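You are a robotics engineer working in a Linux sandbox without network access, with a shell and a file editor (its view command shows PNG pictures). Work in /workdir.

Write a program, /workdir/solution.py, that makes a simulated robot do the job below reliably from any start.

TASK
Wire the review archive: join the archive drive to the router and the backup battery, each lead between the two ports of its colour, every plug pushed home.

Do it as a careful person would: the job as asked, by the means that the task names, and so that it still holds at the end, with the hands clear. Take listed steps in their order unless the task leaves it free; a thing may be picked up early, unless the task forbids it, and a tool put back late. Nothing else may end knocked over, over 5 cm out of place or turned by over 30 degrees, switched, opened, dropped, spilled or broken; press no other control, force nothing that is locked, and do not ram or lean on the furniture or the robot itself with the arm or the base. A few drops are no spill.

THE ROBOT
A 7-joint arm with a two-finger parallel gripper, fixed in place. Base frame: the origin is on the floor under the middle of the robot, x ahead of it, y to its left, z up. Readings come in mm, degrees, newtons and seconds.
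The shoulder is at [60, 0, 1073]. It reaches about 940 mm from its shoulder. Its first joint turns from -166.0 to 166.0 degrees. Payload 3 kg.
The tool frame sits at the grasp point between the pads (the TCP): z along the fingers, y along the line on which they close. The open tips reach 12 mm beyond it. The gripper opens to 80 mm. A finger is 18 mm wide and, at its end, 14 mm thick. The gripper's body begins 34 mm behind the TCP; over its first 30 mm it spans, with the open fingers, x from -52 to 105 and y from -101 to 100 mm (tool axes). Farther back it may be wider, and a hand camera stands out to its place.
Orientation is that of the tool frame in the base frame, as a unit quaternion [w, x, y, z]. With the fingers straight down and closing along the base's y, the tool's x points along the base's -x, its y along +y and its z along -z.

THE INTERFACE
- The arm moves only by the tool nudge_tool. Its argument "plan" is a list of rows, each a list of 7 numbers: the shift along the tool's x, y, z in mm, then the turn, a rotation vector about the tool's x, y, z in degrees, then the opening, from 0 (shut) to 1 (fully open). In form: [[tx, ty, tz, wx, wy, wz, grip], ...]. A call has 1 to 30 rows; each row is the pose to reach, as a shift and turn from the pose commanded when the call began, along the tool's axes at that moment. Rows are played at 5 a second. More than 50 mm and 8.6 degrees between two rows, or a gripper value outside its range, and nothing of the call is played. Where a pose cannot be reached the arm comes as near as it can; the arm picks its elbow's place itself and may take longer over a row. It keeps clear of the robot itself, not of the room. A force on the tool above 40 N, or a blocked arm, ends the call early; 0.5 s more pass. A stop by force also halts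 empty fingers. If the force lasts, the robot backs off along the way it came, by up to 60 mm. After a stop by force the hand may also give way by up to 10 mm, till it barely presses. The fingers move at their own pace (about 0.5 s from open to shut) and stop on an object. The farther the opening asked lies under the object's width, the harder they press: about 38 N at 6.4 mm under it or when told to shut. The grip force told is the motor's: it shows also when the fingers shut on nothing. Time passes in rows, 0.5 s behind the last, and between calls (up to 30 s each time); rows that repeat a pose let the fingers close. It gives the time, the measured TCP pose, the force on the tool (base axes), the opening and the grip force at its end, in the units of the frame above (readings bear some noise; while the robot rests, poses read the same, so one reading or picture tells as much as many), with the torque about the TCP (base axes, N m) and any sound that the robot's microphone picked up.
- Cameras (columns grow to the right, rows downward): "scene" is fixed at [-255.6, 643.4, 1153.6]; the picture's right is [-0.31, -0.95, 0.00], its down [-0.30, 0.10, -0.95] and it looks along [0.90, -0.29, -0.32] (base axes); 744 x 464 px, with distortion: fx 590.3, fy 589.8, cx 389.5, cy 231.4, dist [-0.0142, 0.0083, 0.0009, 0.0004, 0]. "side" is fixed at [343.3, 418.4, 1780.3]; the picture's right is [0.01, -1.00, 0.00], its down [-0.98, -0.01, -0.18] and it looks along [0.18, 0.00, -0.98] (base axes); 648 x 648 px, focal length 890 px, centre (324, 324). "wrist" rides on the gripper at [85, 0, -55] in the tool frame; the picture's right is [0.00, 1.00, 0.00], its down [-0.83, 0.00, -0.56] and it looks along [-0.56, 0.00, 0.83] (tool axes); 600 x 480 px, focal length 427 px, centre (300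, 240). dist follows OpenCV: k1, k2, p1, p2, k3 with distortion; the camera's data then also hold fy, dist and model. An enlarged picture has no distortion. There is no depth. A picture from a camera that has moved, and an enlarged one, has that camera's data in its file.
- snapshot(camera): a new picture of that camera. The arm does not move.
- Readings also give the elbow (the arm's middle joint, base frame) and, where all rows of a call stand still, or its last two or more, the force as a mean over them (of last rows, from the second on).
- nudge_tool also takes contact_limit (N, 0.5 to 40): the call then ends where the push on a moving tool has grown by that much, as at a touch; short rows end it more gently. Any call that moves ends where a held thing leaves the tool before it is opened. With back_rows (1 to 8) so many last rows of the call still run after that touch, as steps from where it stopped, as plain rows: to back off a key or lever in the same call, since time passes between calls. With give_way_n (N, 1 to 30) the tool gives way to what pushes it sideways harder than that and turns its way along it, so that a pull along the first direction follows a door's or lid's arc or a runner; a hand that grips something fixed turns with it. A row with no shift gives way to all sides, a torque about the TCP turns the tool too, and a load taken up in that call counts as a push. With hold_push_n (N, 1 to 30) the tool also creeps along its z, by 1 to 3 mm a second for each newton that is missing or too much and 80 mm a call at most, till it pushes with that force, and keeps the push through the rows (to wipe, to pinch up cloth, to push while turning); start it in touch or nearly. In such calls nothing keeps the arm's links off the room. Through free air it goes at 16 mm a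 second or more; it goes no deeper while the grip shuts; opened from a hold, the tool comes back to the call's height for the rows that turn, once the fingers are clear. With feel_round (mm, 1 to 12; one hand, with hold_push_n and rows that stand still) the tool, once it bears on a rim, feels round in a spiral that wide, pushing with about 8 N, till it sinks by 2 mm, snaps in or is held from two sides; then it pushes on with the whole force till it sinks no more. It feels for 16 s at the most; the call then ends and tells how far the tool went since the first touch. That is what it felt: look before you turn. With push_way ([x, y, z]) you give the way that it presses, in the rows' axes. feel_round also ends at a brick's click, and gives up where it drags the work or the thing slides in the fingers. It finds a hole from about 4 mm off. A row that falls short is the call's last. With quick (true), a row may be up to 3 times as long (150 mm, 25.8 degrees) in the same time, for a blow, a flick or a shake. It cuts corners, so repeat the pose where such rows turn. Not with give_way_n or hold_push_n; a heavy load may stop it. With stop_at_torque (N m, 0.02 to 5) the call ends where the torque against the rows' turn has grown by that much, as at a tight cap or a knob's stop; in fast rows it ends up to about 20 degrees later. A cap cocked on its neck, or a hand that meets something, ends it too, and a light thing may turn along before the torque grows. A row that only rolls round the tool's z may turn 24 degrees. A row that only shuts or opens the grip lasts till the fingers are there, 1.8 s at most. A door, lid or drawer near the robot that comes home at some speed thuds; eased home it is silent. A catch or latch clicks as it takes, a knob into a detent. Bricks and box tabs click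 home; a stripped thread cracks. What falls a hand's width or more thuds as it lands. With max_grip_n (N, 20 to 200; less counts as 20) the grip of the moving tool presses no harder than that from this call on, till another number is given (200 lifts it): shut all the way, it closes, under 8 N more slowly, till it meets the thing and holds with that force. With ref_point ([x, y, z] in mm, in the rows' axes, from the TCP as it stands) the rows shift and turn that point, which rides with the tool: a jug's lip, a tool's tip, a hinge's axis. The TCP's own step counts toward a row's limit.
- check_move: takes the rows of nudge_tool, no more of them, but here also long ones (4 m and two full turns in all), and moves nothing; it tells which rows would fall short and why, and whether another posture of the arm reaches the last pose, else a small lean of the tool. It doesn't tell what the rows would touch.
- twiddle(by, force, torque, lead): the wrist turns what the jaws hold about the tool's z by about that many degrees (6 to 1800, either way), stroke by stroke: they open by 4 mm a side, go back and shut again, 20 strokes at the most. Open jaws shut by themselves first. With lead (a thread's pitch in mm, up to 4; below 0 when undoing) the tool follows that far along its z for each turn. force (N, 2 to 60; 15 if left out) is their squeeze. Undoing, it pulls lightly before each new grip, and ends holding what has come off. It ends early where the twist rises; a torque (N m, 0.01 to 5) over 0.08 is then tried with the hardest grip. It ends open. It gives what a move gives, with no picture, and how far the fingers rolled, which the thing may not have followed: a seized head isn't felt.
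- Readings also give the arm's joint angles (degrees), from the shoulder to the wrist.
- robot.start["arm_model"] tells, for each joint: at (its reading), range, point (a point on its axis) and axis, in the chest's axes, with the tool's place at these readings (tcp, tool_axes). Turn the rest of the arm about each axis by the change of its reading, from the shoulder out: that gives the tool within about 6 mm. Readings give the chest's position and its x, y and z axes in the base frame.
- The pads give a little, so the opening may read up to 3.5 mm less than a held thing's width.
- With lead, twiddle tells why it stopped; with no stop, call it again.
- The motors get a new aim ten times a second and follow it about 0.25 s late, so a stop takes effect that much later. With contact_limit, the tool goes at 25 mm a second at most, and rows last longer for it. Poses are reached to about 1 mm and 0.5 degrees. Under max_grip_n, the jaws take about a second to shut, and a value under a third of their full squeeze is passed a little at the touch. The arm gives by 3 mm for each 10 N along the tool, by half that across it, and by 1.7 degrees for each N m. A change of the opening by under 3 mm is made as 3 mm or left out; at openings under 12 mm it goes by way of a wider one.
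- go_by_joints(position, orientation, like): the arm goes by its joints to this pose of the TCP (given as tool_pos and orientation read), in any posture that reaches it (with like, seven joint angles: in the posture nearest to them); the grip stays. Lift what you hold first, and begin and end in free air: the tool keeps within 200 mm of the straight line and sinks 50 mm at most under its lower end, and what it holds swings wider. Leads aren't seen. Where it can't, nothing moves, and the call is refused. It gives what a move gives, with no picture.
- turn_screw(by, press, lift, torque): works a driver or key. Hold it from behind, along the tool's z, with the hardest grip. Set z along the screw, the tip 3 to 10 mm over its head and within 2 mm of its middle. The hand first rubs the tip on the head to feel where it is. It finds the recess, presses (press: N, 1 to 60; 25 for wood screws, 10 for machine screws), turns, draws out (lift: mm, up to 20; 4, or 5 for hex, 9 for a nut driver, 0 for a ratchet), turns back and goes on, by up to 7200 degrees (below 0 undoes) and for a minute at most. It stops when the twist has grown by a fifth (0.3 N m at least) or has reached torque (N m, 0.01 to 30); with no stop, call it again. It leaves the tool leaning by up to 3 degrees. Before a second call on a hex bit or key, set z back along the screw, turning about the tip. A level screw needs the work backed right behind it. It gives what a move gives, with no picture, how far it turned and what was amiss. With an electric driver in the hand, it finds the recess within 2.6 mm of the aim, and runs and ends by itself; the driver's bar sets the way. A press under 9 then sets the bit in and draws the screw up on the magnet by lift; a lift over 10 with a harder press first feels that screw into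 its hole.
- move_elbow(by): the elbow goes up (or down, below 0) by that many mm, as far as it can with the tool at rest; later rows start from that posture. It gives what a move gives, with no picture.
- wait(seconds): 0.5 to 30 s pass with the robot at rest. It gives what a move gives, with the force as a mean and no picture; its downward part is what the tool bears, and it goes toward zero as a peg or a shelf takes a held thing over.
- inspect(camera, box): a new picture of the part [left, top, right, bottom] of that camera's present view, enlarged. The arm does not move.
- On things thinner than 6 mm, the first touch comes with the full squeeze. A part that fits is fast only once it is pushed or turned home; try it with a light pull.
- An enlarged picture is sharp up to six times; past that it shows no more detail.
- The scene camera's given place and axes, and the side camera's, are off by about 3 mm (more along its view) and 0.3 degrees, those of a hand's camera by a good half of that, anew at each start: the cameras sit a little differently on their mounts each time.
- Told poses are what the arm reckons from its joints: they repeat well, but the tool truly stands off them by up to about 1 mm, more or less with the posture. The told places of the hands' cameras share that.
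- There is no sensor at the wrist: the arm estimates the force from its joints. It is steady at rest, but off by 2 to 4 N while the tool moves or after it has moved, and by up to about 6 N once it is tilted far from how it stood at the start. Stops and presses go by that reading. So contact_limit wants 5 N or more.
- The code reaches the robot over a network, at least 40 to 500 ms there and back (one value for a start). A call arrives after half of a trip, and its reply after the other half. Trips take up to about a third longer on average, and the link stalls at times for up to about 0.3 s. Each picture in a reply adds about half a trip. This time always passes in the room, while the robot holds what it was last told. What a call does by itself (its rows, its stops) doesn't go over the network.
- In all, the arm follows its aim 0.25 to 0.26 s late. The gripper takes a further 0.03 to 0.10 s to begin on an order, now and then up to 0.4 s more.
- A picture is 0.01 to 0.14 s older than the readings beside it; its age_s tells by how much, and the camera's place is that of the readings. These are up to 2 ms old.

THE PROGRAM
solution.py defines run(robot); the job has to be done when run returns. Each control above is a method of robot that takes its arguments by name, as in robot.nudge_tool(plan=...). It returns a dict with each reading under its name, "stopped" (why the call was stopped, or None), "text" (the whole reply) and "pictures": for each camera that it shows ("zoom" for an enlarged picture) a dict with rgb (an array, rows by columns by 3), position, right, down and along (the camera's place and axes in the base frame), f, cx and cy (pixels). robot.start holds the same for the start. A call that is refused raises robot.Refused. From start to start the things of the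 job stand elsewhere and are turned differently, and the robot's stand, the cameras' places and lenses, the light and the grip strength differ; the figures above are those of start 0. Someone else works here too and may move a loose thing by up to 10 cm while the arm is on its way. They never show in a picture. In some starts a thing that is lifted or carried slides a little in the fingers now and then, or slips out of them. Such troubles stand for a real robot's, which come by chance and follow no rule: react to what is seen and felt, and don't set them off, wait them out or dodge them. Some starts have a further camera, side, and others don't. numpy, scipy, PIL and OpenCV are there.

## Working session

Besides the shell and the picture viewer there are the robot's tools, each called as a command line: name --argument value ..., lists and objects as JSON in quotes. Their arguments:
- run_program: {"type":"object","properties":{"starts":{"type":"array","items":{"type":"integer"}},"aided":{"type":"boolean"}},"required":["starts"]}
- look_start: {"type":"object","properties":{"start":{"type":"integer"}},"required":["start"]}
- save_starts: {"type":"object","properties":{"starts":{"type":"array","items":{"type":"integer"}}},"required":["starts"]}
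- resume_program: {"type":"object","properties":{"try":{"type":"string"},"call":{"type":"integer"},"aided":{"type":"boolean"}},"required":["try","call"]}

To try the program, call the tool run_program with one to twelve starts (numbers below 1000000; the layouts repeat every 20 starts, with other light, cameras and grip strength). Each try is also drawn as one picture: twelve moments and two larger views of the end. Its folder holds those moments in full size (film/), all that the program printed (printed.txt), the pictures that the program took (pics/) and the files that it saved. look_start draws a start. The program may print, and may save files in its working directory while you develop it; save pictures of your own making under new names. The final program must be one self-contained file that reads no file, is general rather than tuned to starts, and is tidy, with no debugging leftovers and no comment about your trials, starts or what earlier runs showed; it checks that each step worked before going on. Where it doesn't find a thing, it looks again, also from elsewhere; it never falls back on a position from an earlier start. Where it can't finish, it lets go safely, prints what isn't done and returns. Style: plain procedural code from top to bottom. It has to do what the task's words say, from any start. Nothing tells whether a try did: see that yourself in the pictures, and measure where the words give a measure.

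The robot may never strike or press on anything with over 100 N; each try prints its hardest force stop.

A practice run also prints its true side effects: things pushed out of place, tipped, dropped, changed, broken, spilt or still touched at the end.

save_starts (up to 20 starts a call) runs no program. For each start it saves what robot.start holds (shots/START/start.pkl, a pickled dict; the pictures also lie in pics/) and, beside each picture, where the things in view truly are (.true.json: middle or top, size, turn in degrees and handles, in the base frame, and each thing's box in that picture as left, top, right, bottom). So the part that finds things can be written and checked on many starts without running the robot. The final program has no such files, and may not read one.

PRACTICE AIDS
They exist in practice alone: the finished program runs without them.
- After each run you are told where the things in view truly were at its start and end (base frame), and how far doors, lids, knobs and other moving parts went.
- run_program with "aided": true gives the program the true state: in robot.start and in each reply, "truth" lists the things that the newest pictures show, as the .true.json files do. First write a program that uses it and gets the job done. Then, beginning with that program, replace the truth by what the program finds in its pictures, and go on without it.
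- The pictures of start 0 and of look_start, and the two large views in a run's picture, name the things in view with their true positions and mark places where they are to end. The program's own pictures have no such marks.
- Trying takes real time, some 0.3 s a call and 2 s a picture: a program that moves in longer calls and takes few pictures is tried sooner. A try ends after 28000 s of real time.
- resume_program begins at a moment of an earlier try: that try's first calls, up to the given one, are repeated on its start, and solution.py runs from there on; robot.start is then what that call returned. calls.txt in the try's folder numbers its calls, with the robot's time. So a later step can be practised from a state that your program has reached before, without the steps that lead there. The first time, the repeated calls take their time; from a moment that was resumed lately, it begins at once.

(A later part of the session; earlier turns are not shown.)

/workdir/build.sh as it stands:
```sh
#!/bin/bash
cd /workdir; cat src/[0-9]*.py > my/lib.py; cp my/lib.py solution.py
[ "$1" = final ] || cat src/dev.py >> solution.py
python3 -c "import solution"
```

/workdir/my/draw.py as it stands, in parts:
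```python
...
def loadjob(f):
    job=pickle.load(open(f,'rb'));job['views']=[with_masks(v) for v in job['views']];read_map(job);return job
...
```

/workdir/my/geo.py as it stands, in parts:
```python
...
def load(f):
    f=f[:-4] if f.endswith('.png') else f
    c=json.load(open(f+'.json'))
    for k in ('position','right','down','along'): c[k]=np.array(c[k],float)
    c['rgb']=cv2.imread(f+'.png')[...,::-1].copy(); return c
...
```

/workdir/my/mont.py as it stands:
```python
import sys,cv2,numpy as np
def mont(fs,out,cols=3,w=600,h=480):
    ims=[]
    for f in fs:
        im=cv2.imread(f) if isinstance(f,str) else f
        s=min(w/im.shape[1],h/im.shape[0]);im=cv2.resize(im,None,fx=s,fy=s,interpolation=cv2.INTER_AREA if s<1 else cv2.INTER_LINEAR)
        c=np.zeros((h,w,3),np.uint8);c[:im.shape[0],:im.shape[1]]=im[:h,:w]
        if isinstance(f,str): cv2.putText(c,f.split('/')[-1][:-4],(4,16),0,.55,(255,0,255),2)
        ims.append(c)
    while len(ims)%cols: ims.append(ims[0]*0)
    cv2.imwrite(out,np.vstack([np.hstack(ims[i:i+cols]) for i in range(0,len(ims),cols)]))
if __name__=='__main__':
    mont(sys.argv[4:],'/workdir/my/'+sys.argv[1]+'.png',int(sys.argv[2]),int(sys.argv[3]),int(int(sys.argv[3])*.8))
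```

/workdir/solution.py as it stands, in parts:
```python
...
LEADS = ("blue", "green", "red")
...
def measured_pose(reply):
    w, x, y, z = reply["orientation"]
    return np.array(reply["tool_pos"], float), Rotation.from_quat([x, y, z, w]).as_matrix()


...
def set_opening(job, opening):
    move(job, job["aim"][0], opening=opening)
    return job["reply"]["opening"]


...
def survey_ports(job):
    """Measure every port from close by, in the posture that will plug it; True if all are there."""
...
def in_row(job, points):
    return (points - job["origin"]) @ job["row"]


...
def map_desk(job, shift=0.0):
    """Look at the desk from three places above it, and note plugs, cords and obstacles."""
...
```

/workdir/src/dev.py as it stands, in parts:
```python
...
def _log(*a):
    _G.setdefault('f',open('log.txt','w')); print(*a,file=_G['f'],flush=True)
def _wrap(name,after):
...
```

View /workdir/my/maps.png

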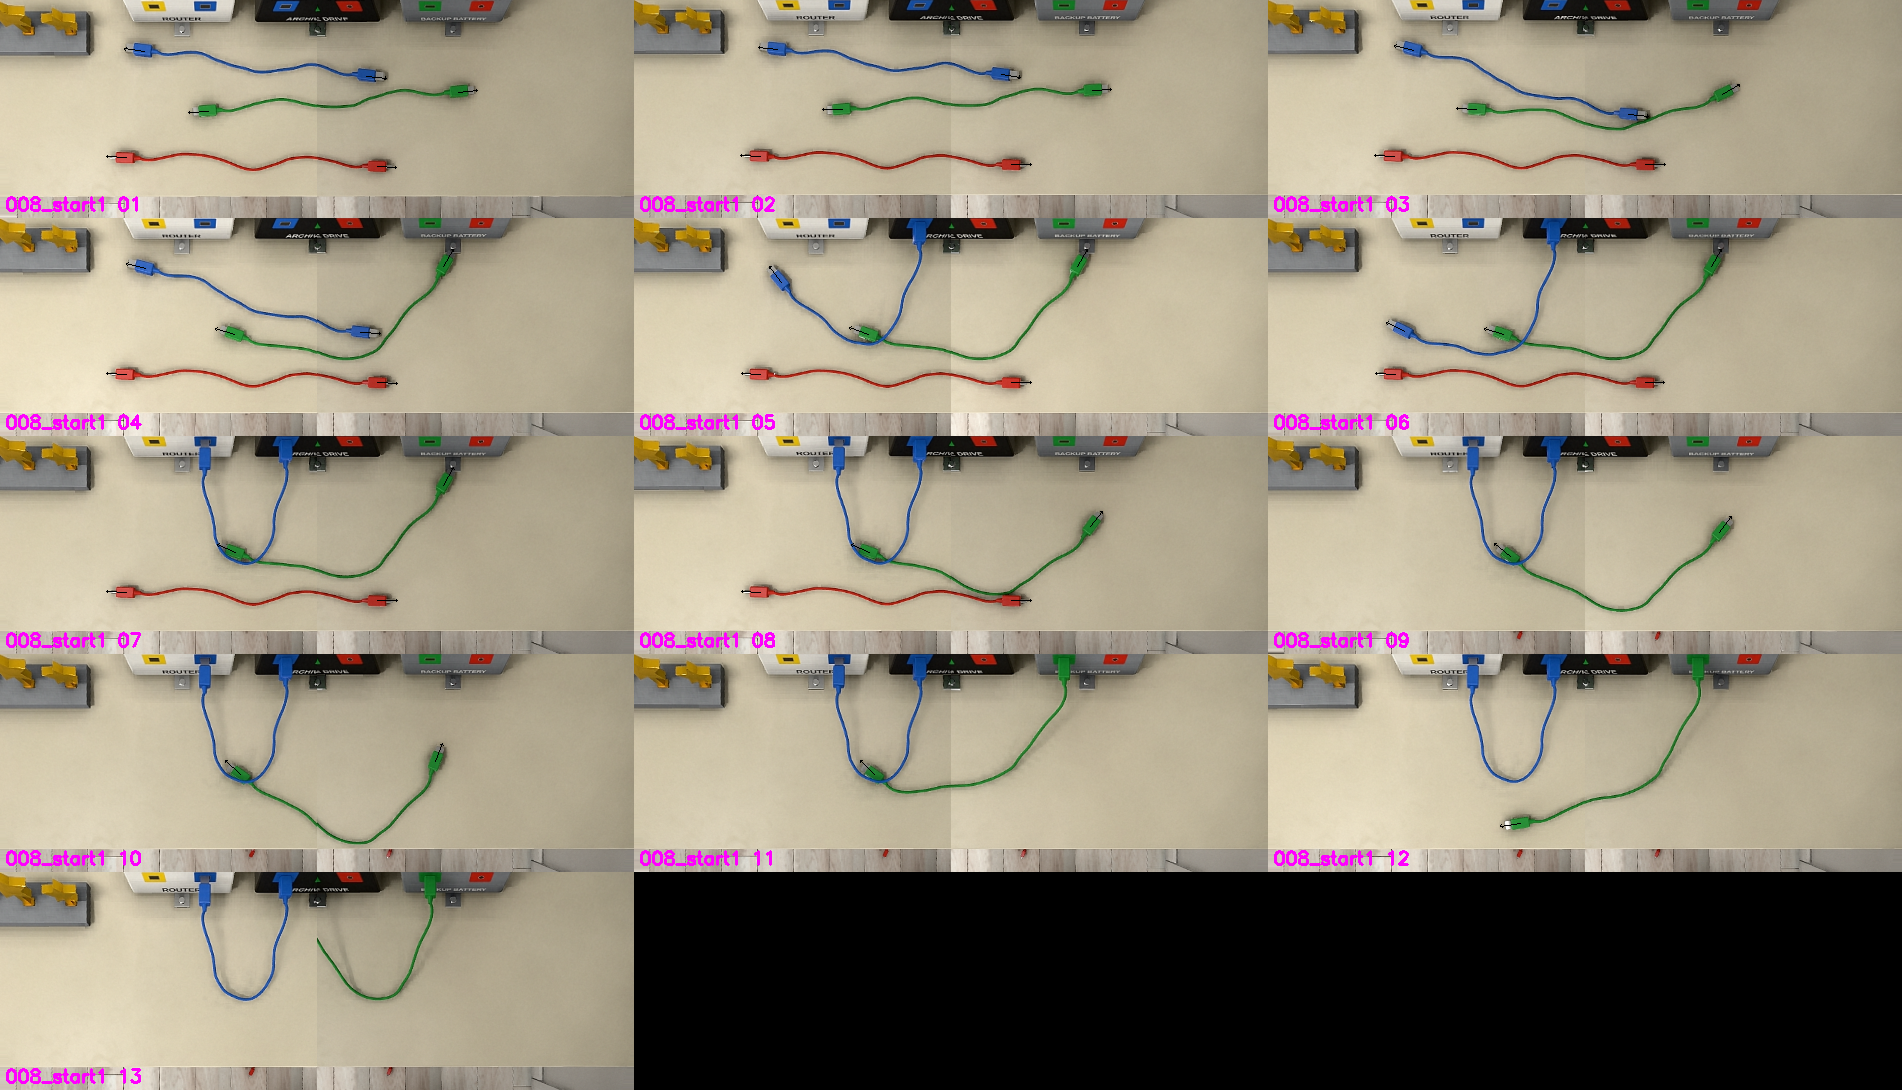

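```bash
cd /workdir; sed -i "s/_G.setdefault('f',open('log.txt','w')); print(\*a,file=_G\['f'\],flush=True)/print(*a,file=open('log.txt','a'))/" src/dev.py; ./build.sh; ls runs/008_start1/pics/*zoom.png | tail -8; python3 my/mont.py m1 3 600 $(ls runs/008_start1/pics/*zoom.png | tail -6)
```

```text
runs/008_start1/pics/230_zoom.png
runs/008_start1/pics/257_zoom.png
runs/008_start1/pics/263_zoom.png
runs/008_start1/pics/268_zoom.png
runs/008_start1/pics/295_zoom.png
runs/008_start1/pics/301_zoom.png
runs/008_start1/pics/341_zoom.png
runs/008_start1/pics/347_zoom.png
```

View /workdir/my/m1.png

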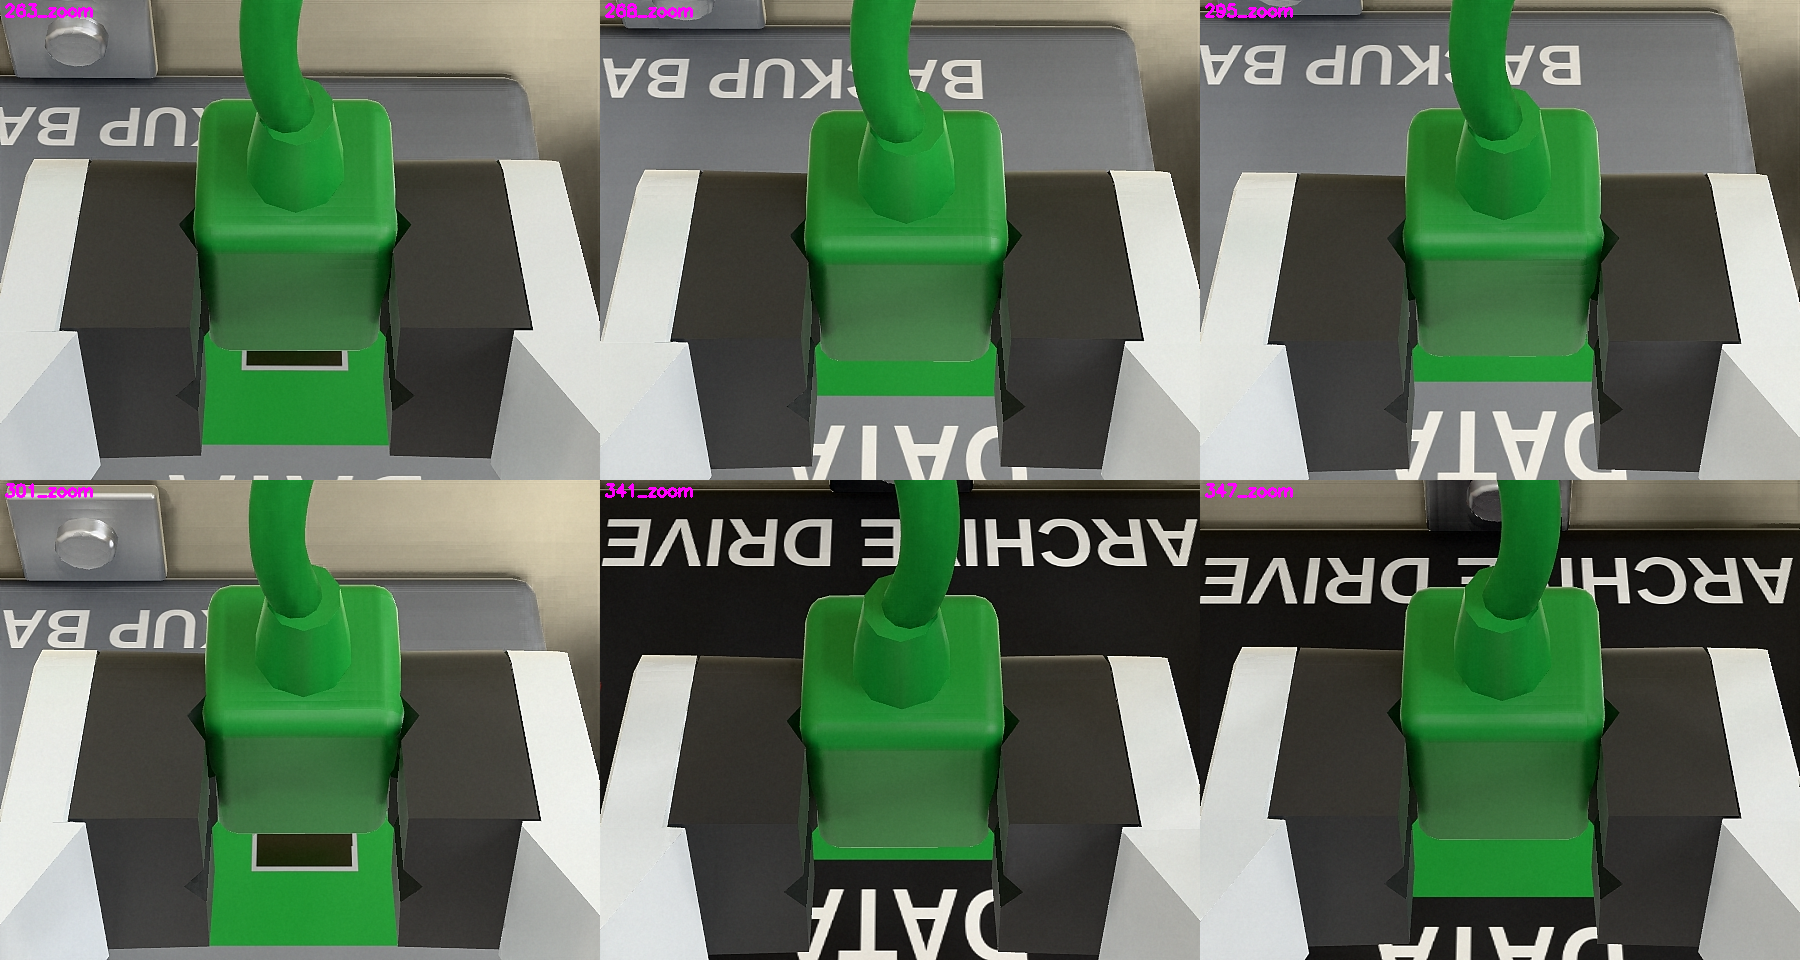

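run_program --starts '[5]'

```text
start 5: the program ran to its end; ended at 764 s after 435 calls; force stops 4, the hardest at 54 N; side effects: none; picture: runs/009_start5/film.png
truly, at the start (base frame, mm): blue lead middle [470.0, 457.0, 743.0]; blue plug middle [323.0, 547.0, 746.0], turned 59.0 degrees; blue plug middle [618.0, 368.0, 746.0], turned -121.0 degrees; green lead middle [576.0, 291.0, 743.0]; green plug middle [451.0, 435.0, 746.0], turned 41.0 degrees; green plug middle [699.0, 146.0, 746.0], turned -139.0 degrees; red lead middle [403.0, 425.0, 743.0]; red plug middle [261.0, 553.0, 746.0], turned 47.0 degrees; red plug middle [542.0, 295.0, 746.0], turned -133.0 degrees; medium star middle [363.0, 712.0, 779.0], turned -45.0 degrees; large star middle [319.0, 756.0, 790.0], turned -45.0 degrees
truly, at the end (base frame, mm): blue lead middle [482.0, 475.0, 772.0]; blue plug middle [508.0, 579.0, 788.0], turned -45.0 degrees; blue plug middle [586.0, 501.0, 788.0], turned -45.0 degrees; green lead middle [538.0, 198.0, 741.0]; green plug middle [469.0, 333.0, 746.0], turned -6.0 degrees; green plug middle [666.0, 235.0, 747.0], turned -30.0 degrees; red lead middle [675.0, 280.0, 768.0]; red plug middle [669.0, 413.0, 788.0], turned -43.0 degrees; red plug middle [795.0, 285.0, 787.0], turned -44.0 degrees
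Not done: 2 of the green ports have no plug.
```

```bash
cd /workdir; cat runs/009_start5/log.txt | cut -c1-190; python3 my/draw.py runs/009_start5/map*.pkl
```

```text
mount [-2.24  0.76  3.24 -0.25  0.06 -0.12] desk 740.3 yaw 44.8 z [788.1, 788.1, 788.1, 788.1, 788.3, 788.5, 788.8] y [-0.1, -0.1, -0.0, -0.1, -0.2, -0.1, 0.7]
MAP 1 t=55 b(-275,165,6)103 b(53,82,6)-72 g(271,181,6)-92 g(-107,153,6)83 r(53,187,6)-84 r(-324,205,6)91 | in: 
     ! (139,110,14) t=65 F [0.5, -0.2, 1.3] op 3.8 stopped in row 10: the force on the tool changed by as much as was asked; t []
mount [-2.24  0.86  3.16 -0.25  0.06 -0.12] desk 740.4 yaw 44.9 z [788.2, 788.2, 788.2, 788.3, 788.4, 788.6, 788.8] y [-0.0, -0.1, -0.0, -0.1, -0.2, -0.1, 0.5]
MAP 2 t=75 b(-275,164,6)103 b(52,83,6)-72 g(271,181,6)-92 g(-107,153,6)83 r(53,188,6)-84 r(-324,205,6)91 | in: 
  SWEEP (44,59,16) tilt 8 to (44,125,16) True
MAP 3 t=101 b(-275,165,6)103 b(61,142,6)-92 g(271,181,6)-92 g(-107,154,6)83 r(53,188,6)-84 r(-324,205,6)91 | in: 
     fit 1 [-0.9 -0.   2.7] [ 0.4 -3.  -2.5] 0.89
     fit 2 [ 1.2 -0.1 -0.5] [-2.4 -3.1 -3.5] 0.89
  GRIP b(61,142,6)-92 [15.0, 5.0, 5.0, 32.0] op 15.0 [-1.7  0.  13. ] pitch 15.0
     fit 1 [ 1.2  0.3 -0.3] [-0.  -1.   0.2] 0.88
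  HELD [-2.8  0.3 13.6] pitch 14.0 op 15.0
  ENTER True gap 10.2 F [-1.7, -3.3, -0.4]
     ! (-59,20,61) t=130 F [-5.6, -7.6, 0.6] op 15.0 None ['heard: snap']
  PUSH True gap 0.2 F 24 t=131
MAP 4 t=143 b(-291,167,6)79 g(271,181,6)-92 r(54,187,6)-84 r(-323,205,6)91 | in: b1.5
     fit 1 [ 3.3 -0.6 -3.8] [-2.1 -2.4 -1.4] 0.82
     fit 2 [ 1.6 -0.5 -1.1] [-0.2 -1.7 -1.2] 0.85
  GRIP g(271,181,6)-92 [15.0, 2.2, 5.0, 34.0] op 15.0 [-2.4  0.  10.4] pitch 15.0
     fit 1 [-0.2  0.4  0.2] [-0.1 -3.3 -0. ] 0.91
  HELD [-2.2  0.4 10.2] pitch 11.7 op 15.0
     ! (170,26,59) t=168 F [-0.3, -1.3, 1.4] op 15.0 stopped in row 7: the force on the tool changed by as much as was asked; th []
  ENTER False gap 8.9 F [-0.3, -1.3, 1.4]
     fit 1 [ 0.1 -0.1  1.7] [  0.  -12.2  -0.2] 0.90
  HELD [-2.7  0.3  8.5] pitch -0.5 op 15.0
     ! (170,23,56) t=176 F [-0.4, -0.4, 0.8] op 15.0 stopped in row 9: the force on the tool changed by as much as was asked; th []
  ENTER False gap 7.6 F [-0.4, -0.4, 0.8]
     fit 1 [-0.1 -0.3  0.2] [ 0.1 -0.4 -0.3] 0.88
  HELD [-2.5 -0.   8.3] pitch -0.9 op 15.0
     ! (169,23,57) t=184 F [-0.1, -1.7, -0.2] op 15.0 stopped in row 9: the force on the tool changed by as much as was asked; th []
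  ENTER False gap 7.7 F [-0.1, -1.7, -0.2]
  SETDOWN
MAP 5 t=204 b(-291,167,6)79 g(253,71,6)-48 r(54,187,6)-84 r(-324,205,6)91 | in: b0.9
     fit 1 [ 1.3 -0.9 -2. ] [ 0.2 -3.9 -3.1] 0.89
     fit 2 [ 0.6 -0.9 -0.4] [-0.5 -1.7 -3.5] 0.88
  GRIP r(54,187,6)-84 [15.0, 2.2, 5.0, 34.0] op 15.0 [-2.4  0.  10.4] pitch 15.0
     fit 1 [0.2 0.3 0.1] [ 0.1 -2.2 -1.2] 0.91
  HELD [-2.6  0.3 10.4] pitch 12.8 op 15.0
     ! (239,26,59) t=231 F [0.0, -0.9, 1.3] op 15.0 stopped in row 9: the force on the tool changed by as much as was asked; th []
  ENTER False gap 8.4 F [0.0, -0.9, 1.3]
     fit 1 [0.5 0.1 1.8] [ 0.2 -8.1  0.2] 0.88
  HELD [-3.4  0.4  8.7] pitch 4.8 op 15.0
  ENTER False gap 7.8 F [-2.0, -3.2, -0.4]
     fit 1 [-0.6 -0.9 -1.3] [-0.6  9.1 -2.4] 0.77
  HELD [-2.7 -0.5 10. ] pitch 13.8 op 15.0
  ENTER True gap 7.2 F [-1.5, -4.4, 1.9]
     ! (239,18,58) t=250 F [-16.4, -16.7, 6.0] op 15.0 None ['heard: snap']
  PUSH True gap -0.5 F 24 t=250
MAP 6 t=262 b(-291,166,6)79 g(253,71,6)-48 r(-45,195,6)91 | in: b1.2 r-1.8
     fit 1 [ 3.5  0.4 -2.9] [-0.7 -1.5  2.1] 0.84
     fit 2 [ 2.6  0.3 -1.3] [-0.3 -4.2  2.2] 0.84
  GRIP r(-45,195,6)91 [15.0, 2.2, 5.0, 34.0] op 15.0 [-2.4 -0.  10.2] pitch 15.0
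     fit 1 [-1.7  0.1  0.2] [ 0.1 -4.2 -0.8] 0.86
  HELD [-0.8  0.1  9.6] pitch 10.8 op 15.0
     ! (60,24,58) t=288 F [-2.0, -2.4, 1.6] op 15.0 stopped in row 9: the force on the tool changed by as much as was asked; th []
  ENTER False gap 9.1 F [-2.0, -2.4, 1.6]
     fit 1 [ 0.3 -0.   1.4] [ 0.1 -4.4 -0.3] 0.71
  HELD [-1.4  0.1  8.3] pitch 6.4 op 15.0
     ! (60,24,56) t=296 F [-0.2, -1.2, 0.0] op 15.0 stopped in row 9: the force on the tool changed by as much as was asked; th []
  ENTER False gap 9.3 F [-0.2, -1.2, 0.0]
     fit 1 [-0.3 -0.2 -1.2] [-0.2  6.7 -1.5] 0.77
  HELD [-0.9 -0.1  9.4] pitch 13.2 op 15.0
     ! (60,25,57) t=303 F [0.1, -1.7, 2.2] op 15.0 stopped in row 7: the force on the tool changed by as much as was asked; th []
  ENTER False gap 9.4 F [0.1, -1.7, 2.2]
  SETDOWN
MAP 7 t=324 b(-291,167,6)79 r(50,134,6)39 | in: b1.2 r0.1
     fit 1 [0.8 0.  1. ] [-1.3 -4.4  1.6] 0.89
     fit 2 [ 1.5  0.1 -0. ] [-0.3 -2.3  1.7] 0.88
  GRIP b(-291,167,6)79 [15.0, 2.2, 5.0, 34.0] op 15.0 [-2.4 -0.  10.4] pitch 15.0
     fit 1 [-0.8  0.2  0.2] [-0.2 -0.6 -0.5] 0.86
  HELD [-1.7  0.2 10. ] pitch 14.4 op 15.0
  ENTER True gap 10.4 F [-1.2, -2.4, 0.7]
     ! (-170,18,58) t=352 F [-6.1, -7.2, 1.2] op 15.0 None ['heard: snap']
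  PUSH True gap 1.0 F 27 t=354
MAP 8 t=366 r(50,134,6)39 | in: b-1.4 b0.5 r-0.4
     fit 1 [ 2.3  0.3 -1. ] [ 0.1 -3.2  0.9] 0.89
     fit 2 [ 1.7  0.3 -0. ] [ 0.1 -2.4  1.1] 0.88
  GRIP r(50,134,6)39 [15.0, 5.0, 5.0, 32.0] op 15.0 [-1.7  0.  13.1] pitch 15.0
     fit 1 [-0.1 -0.1  0.7] [-0.3 -7.1 -1.6] 0.88
  HELD [-1.7 -0.1 12.4] pitch 7.9 op 15.0
     ! (59,25,60) t=390 F [0.4, -1.0, -1.0] op 15.0 stopped in row 9: the force on the tool changed by as much as was asked; th []
  ENTER False gap 9.5 F [0.4, -1.0, -1.0]
     fit 1 [ 0.5  0.1 -0.7] [-0.2  5.8 -0.5] 0.74
  HELD [-2.2  0.1 13.2] pitch 13.7 op 15.0
  ENTER True gap 7.5 F [-2.4, -3.2, 0.5]
     ! (60,17,61) t=402 F [-22.6, -17.9, 6.5] op 15.0 None ['heard: snap']
  PUSH True gap -0.4 F 30 t=402
MAP 9 t=414 g(253,71,6)-48 | in: b-2.2 b1.1 r0.3 r-0.1
  SWEEP (183,86,13) tilt 8 to (183,149,13) True
     ! (185,127,157) t=433 F [0.8, 0.1, -1.0] op 4.2 stopped in row 6: the force on the tool passed its limit at 48 N (the readi []
MAP 10 t=441 g(250,110,6)-44 | in: b-0.9 b1.1 r1.0 r0.2
  SWEEP (122,165,14) tilt 15 to (122,210,14) True
MAP 11 t=467 g(234,144,6)-36 | in: b-1.8 b1.2 r1.3 r0.5
  SWEEP (158,187,13) tilt 8 to (158,232,13) True
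MAP 12 t=493 g(251,209,6)-60 | in: b-1.7 b0.9 r0.9 r1.1
     fit 1 [ 0.4 -0.3  0.8] [ 1.7 -2.4 -1.4] 0.89
     fit 2 [ 1.5 -0.3 -0.5] [-1.1 -1.2 -2.3] 0.88
  GRIP g(251,209,6)-60 [15.0, 2.2, 5.0, 34.0] op 15.0 [-2.4 -0.  10.5] pitch 15.0
     fit 1 [ 0.5 -0.  -0. ] [-0.  -3.3 -0.8] 0.91
  HELD [-2.8 -0.  10.6] pitch 11.7 op 15.0
     ! (169,26,57) t=517 F [1.2, -0.4, -0.8] op 15.0 stopped in row 7: the force on the tool changed by as much as was asked; th []
  ENTER False gap 8.7 F [1.2, -0.4, -0.8]
     fit 1 [-0.8  0.5  1.3] [ 0.1 -7.5  0.2] 0.90
  HELD [-2.3  0.4  9.1] pitch 4.3 op 15.0
     ! (170,24,58) t=524 F [0.5, 0.1, -0.7] op 15.0 stopped in row 9: the force on the tool changed by as much as was asked; th []
  ENTER False gap 8.8 F [0.5, 0.1, -0.7]
     fit 1 [ 0.7 -0.4 -1.1] [ 0.1  8.5 -0.8] 0.88
  HELD [-2.9  0.  10.3] pitch 12.8 op 15.0
     ! (169,26,58) t=532 F [0.8, -0.7, 0.6] op 15.0 stopped in row 8: the force on the tool changed by as much as was asked; th []
  ENTER False gap 8.4 F [0.8, -0.7, 0.6]
  SETDOWN
     ! (165,133,136) t=546 F [6.4, 3.1, -4.2] op 31.1 stopped in row 4: the force on the tool passed its limit at 49 N (the readi []
     ! (177,117,153) t=548 F [2.5, 10.5, -11.4] op 31.5 the force on the tool passed its limit at 50 N (the readings are from after []
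     ! (163,118,161) t=549 F [13.1, 10.0, -18.0] op 31.1 the force on the tool passed its limit at 54 N (the readings are from after []
MAP 13 t=551 g(-68,166,6)55 g(189,57,6)171 | in: b-2.7 b1.4 r1.3 r2.0
     fit 1 [ 3.2 -0.2 -1.9] [-2.9 -2.5  0.6] 0.87
     fit 2 [ 3.2  0.1 -1.7] [ 0.4 -3.9  1.5] 0.84
  GRIP g(-68,166,6)55 [15.0, 2.2, 5.0, 34.0] op 15.0 [-2.4 -0.  10.3] pitch 15.0
     fit 1 [-2.2 -0.1  1.7] [-0.1 -1.8 -0.6] 0.88
  HELD [-0.7 -0.1  8. ] pitch 13.2 op 15.0
     ! (0,24,56) t=576 F [1.2, -1.5, 1.7] op 15.0 stopped in row 6: the force on the tool changed by as much as was asked; th []
  ENTER False gap 9.2 F [1.2, -1.5, 1.7]
     fit 1 [0.3 0.2 0.5] [ 0.2 -9.8 -0.2] 0.90
  HELD [-1.1  0.   7.6] pitch 3.4 op 15.0
     ! (0,23,55) t=583 F [-0.5, -1.8, -0.8] op 15.0 stopped in row 9: the force on the tool changed by as much as was asked; th []
  ENTER False gap 8.6 F [-0.5, -1.8, -0.8]
     fit 1 [-0.1 -0.2 -1.1] [-0.2  9.4 -0.5] 0.84
  HELD [-0.9 -0.2  8.6] pitch 12.8 op 15.0
  ENTER False gap 7.4 F [-1.3, -4.1, 1.8]
  SETDOWN
MAP 14 t=612 g(-17,132,6)23 g(177,84,6)7 | in: b-0.8 b1.1 r1.8 r1.9
  SWEEP (120,232,13) tilt 8 to (120,277,13) True
MAP 15 t=638 g(-13,161,6)27 g(180,128,6)11 | in: b-0.5 b1.3 r2.2 r2.4
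  SWEEP (157,237,15) tilt 21 to (157,282,15) True
MAP 16 t=665 g(185,142,6)15 g(-9,173,6)35 | in: b-1.4 b1.0 r1.8 r2.6
  SWEEP (74,231,13) tilt 8 to (74,276,13) True
MAP 17 t=692 g(185,142,6)15 g(-22,213,6)39 | in: b-0.7 b1.4 r2.4 r2.4
  SWEEP (157,265,13) tilt 8 to (157,310,13) True
MAP 18 t=718 g(185,142,6)15 g(-21,214,6)39 | in: b-0.6 b1.1 r2.2 r2.3
  SWEEP (157,267,13) tilt 8 to (157,312,13) True
MAP 19 t=745 g(185,142,6)15 g(-22,213,6)39 | in: b-1.2 b1.0 r1.7 r1.5
  SWEEP (156,267,13) tilt 8 to (156,312,13) True
```

View /workdir/my/maps.png

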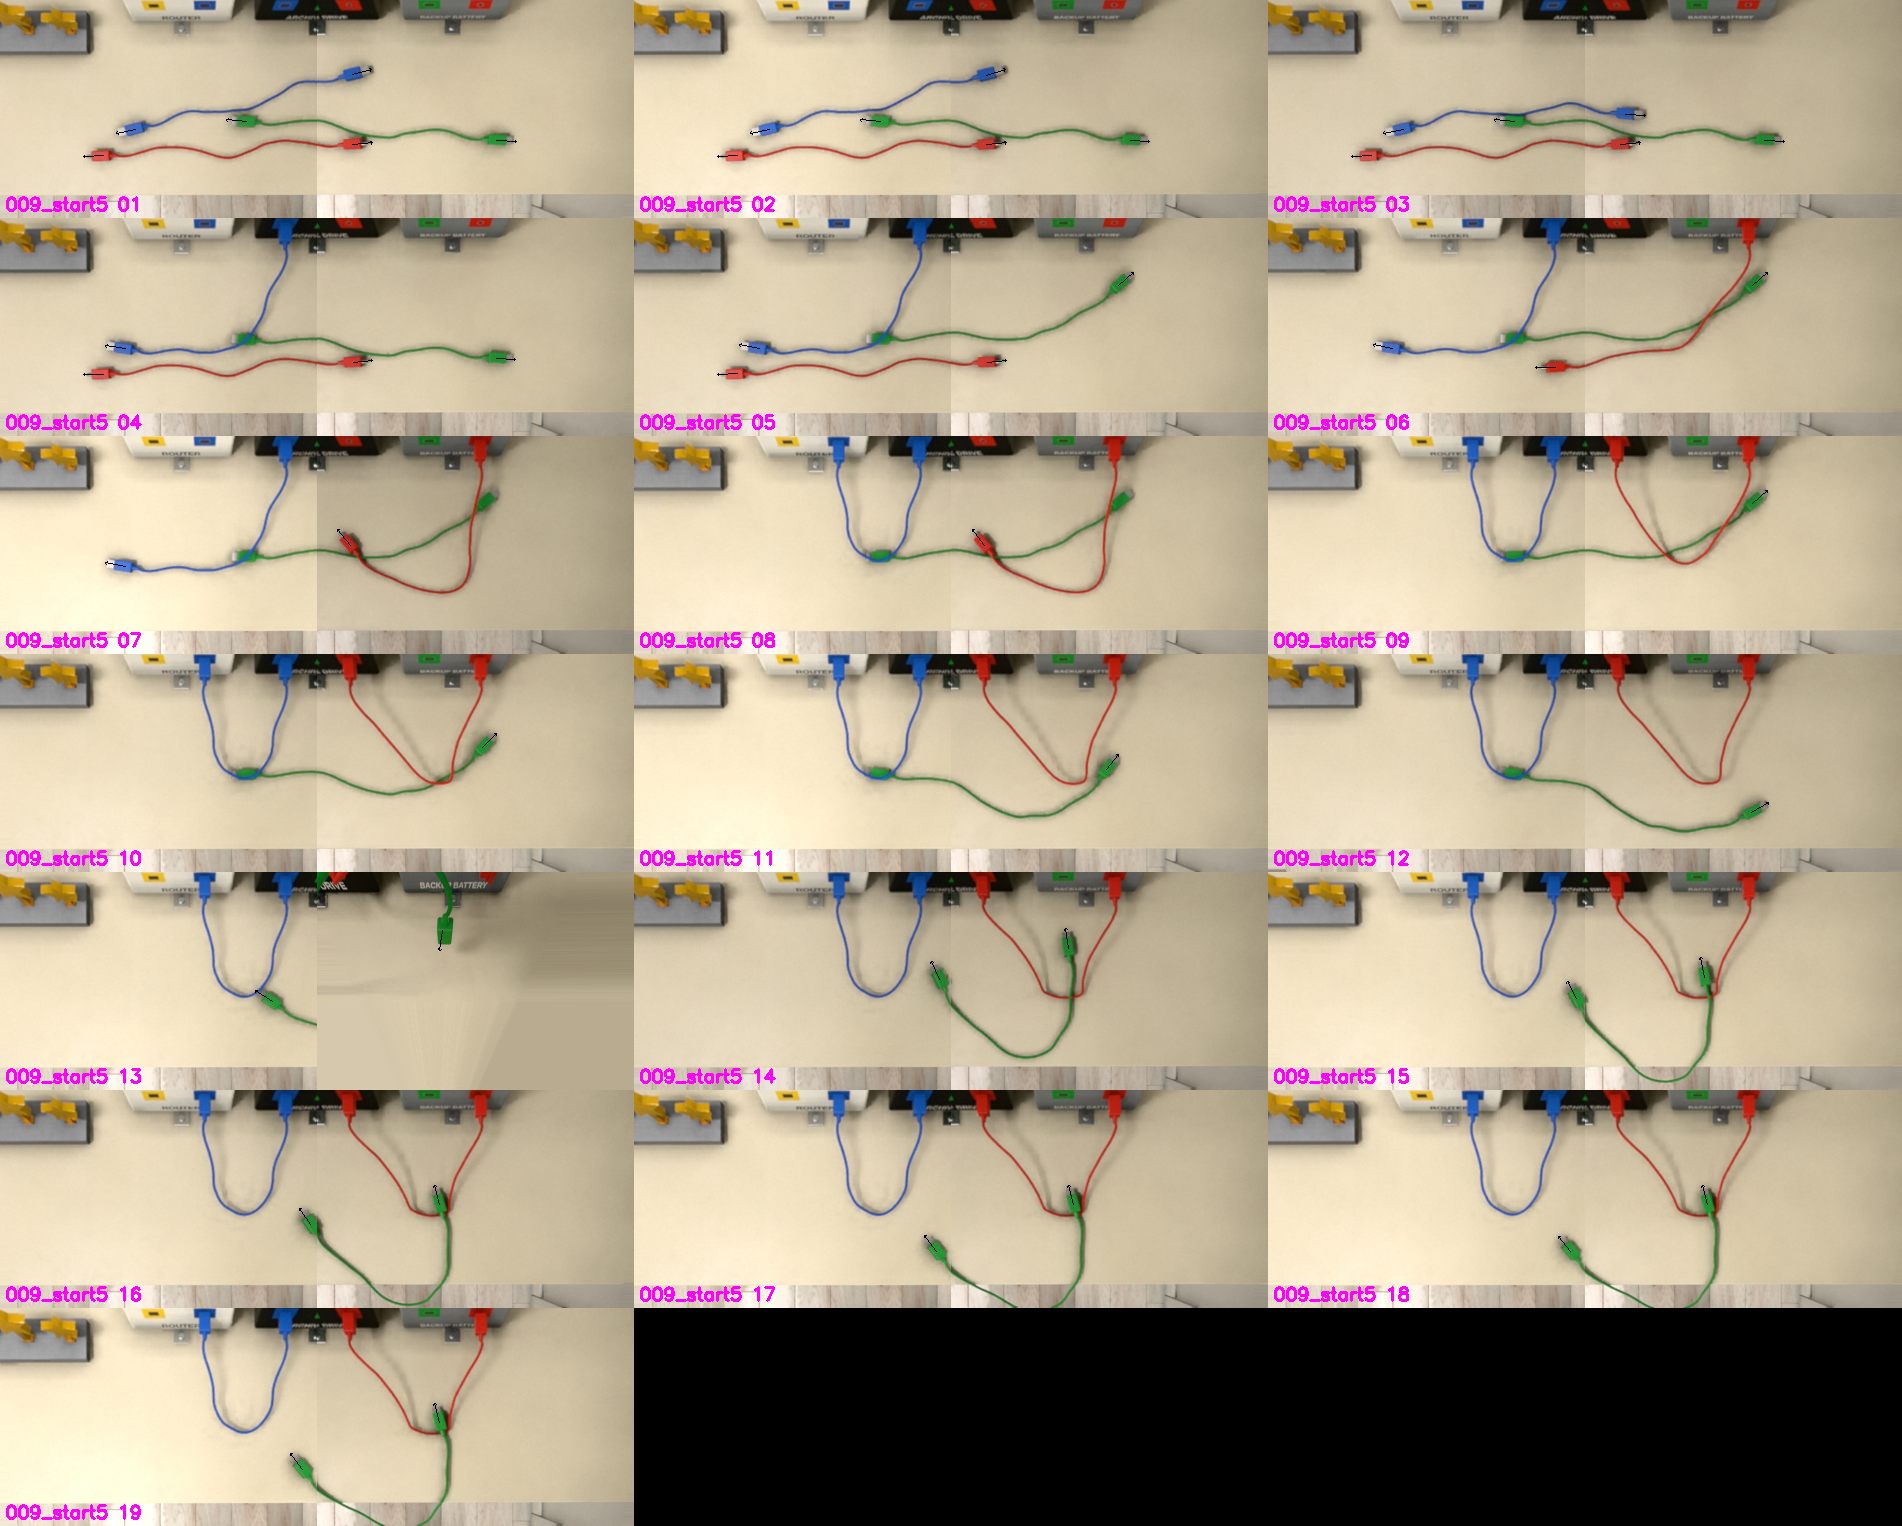

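```bash
cd /workdir; python3 - <<'E'
import pickle,cv2,numpy as np,glob,json
j=pickle.load(open('runs/009_start5/map13.pkl','rb'))
cv2.imwrite('my/a.png',j['views'][0]['rgb'][...,::-1])
E
ls runs/009_start5/film; awk '$2>536 && $2<552' runs/009_start5/calls.txt | tr '\n' ';'; awk '$2>415 && $2<436' runs/009_start5/calls.txt | tr '\n' ';'
```

```text
00_0s.png
01_34s.png
02_58s.png
03_98s.png
04_130s.png
05_186s.png
06_232s.png
07_324s.png
08_405s.png
09_561s.png
10_660s.png
11_764s.png
318 536.6 s nudge_tool;319 541.0 s nudge_tool;320 542.0 s nudge_tool;321 543.7 s nudge_tool;322 546.0 s nudge_tool;323 547.5 s go_by_joints;324 547.7 s snapshot;325 548.9 s go_by_joints;326 549.0 s snapshot;327 551.2 s go_by_joints;328 551.4 s snapshot;255 417.6 s go_by_joints;256 419.0 s nudge_tool;257 423.6 s nudge_tool;258 426.3 s nudge_tool;259 429.5 s nudge_tool;260 430.3 s nudge_tool;261 433.0 s nudge_tool;262 435.3 s go_by_joints;263 435.4 s snapshot;
```

View /workdir/my/a.png

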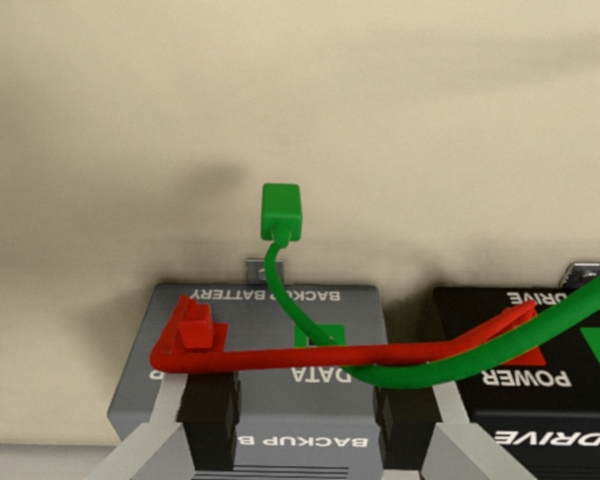

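```bash
cd /workdir; cat > my/t3.py <<'E'
from draw import *
for f in ('runs/009_start5/map09.pkl','runs/008_start1/map13.pkl','runs/009_start5/map06.pkl'):
    job=loadjob(f)
    for c,p in job['cords'].items():
        q=in_row(job,p)
        if len(q): print(f[5:8],c,[(y,int(np.median(q[abs(q[:,1]-y)<5,2]))) for y in range(40,200,15) if np.any(abs(q[:,1]-y)<5)])
E
python3 my/t3.py; python3 my/draw.py -c runs/009_start5/map{04,06,09,14}.pkl runs/008_start1/map{05,07,11,13}.pkl
cat > src/x_maps.py <<'E'

def run(robot):
    job = {"robot": robot, "aim": measured_pose(robot.start), "reply": robot.start, "grip": 1.0,
           "mount": np.zeros(6), "failures": dict.fromkeys(LEADS, 0)}
    survey_ports(job); set_opening(job, 4.0); map_desk(job)
E
./build.sh; cat src/x_maps.py >> solution.py
```

```text
009 blue [(40, 47), (55, 47), (70, 44), (85, 38), (100, 33), (115, 29), (130, 26), (145, 20), (160, 14)]
009 green [(55, 2), (70, 2), (85, 2), (100, 26), (115, 2), (130, 2), (145, 2), (160, 2)]
009 red [(40, 49), (55, 47), (70, 43), (85, 38), (100, 32), (115, 23), (130, 17), (145, 8), (160, 2)]
008 blue [(40, 47), (55, 44), (70, 41), (85, 38), (100, 32), (115, 29), (130, 23), (145, 17), (160, 11)]
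008 green [(40, 44), (55, 44), (70, 38), (85, 32), (100, 28), (115, 20), (130, 14), (145, 8), (160, 2)]
008 red []
009 blue [(40, 47), (55, 47), (70, 44), (85, 38), (100, 35), (115, 29), (130, 26), (145, 20), (160, 11), (175, 2)]
009 green [(55, 2), (70, 2), (85, 8), (100, 2), (115, 8), (130, 2), (145, 2), (160, 2)]
009 red [(40, 47), (55, 47), (70, 26), (85, 20), (100, 2), (115, 11), (130, 2), (145, 2), (160, 2), (175, 2), (190, 2)]
```

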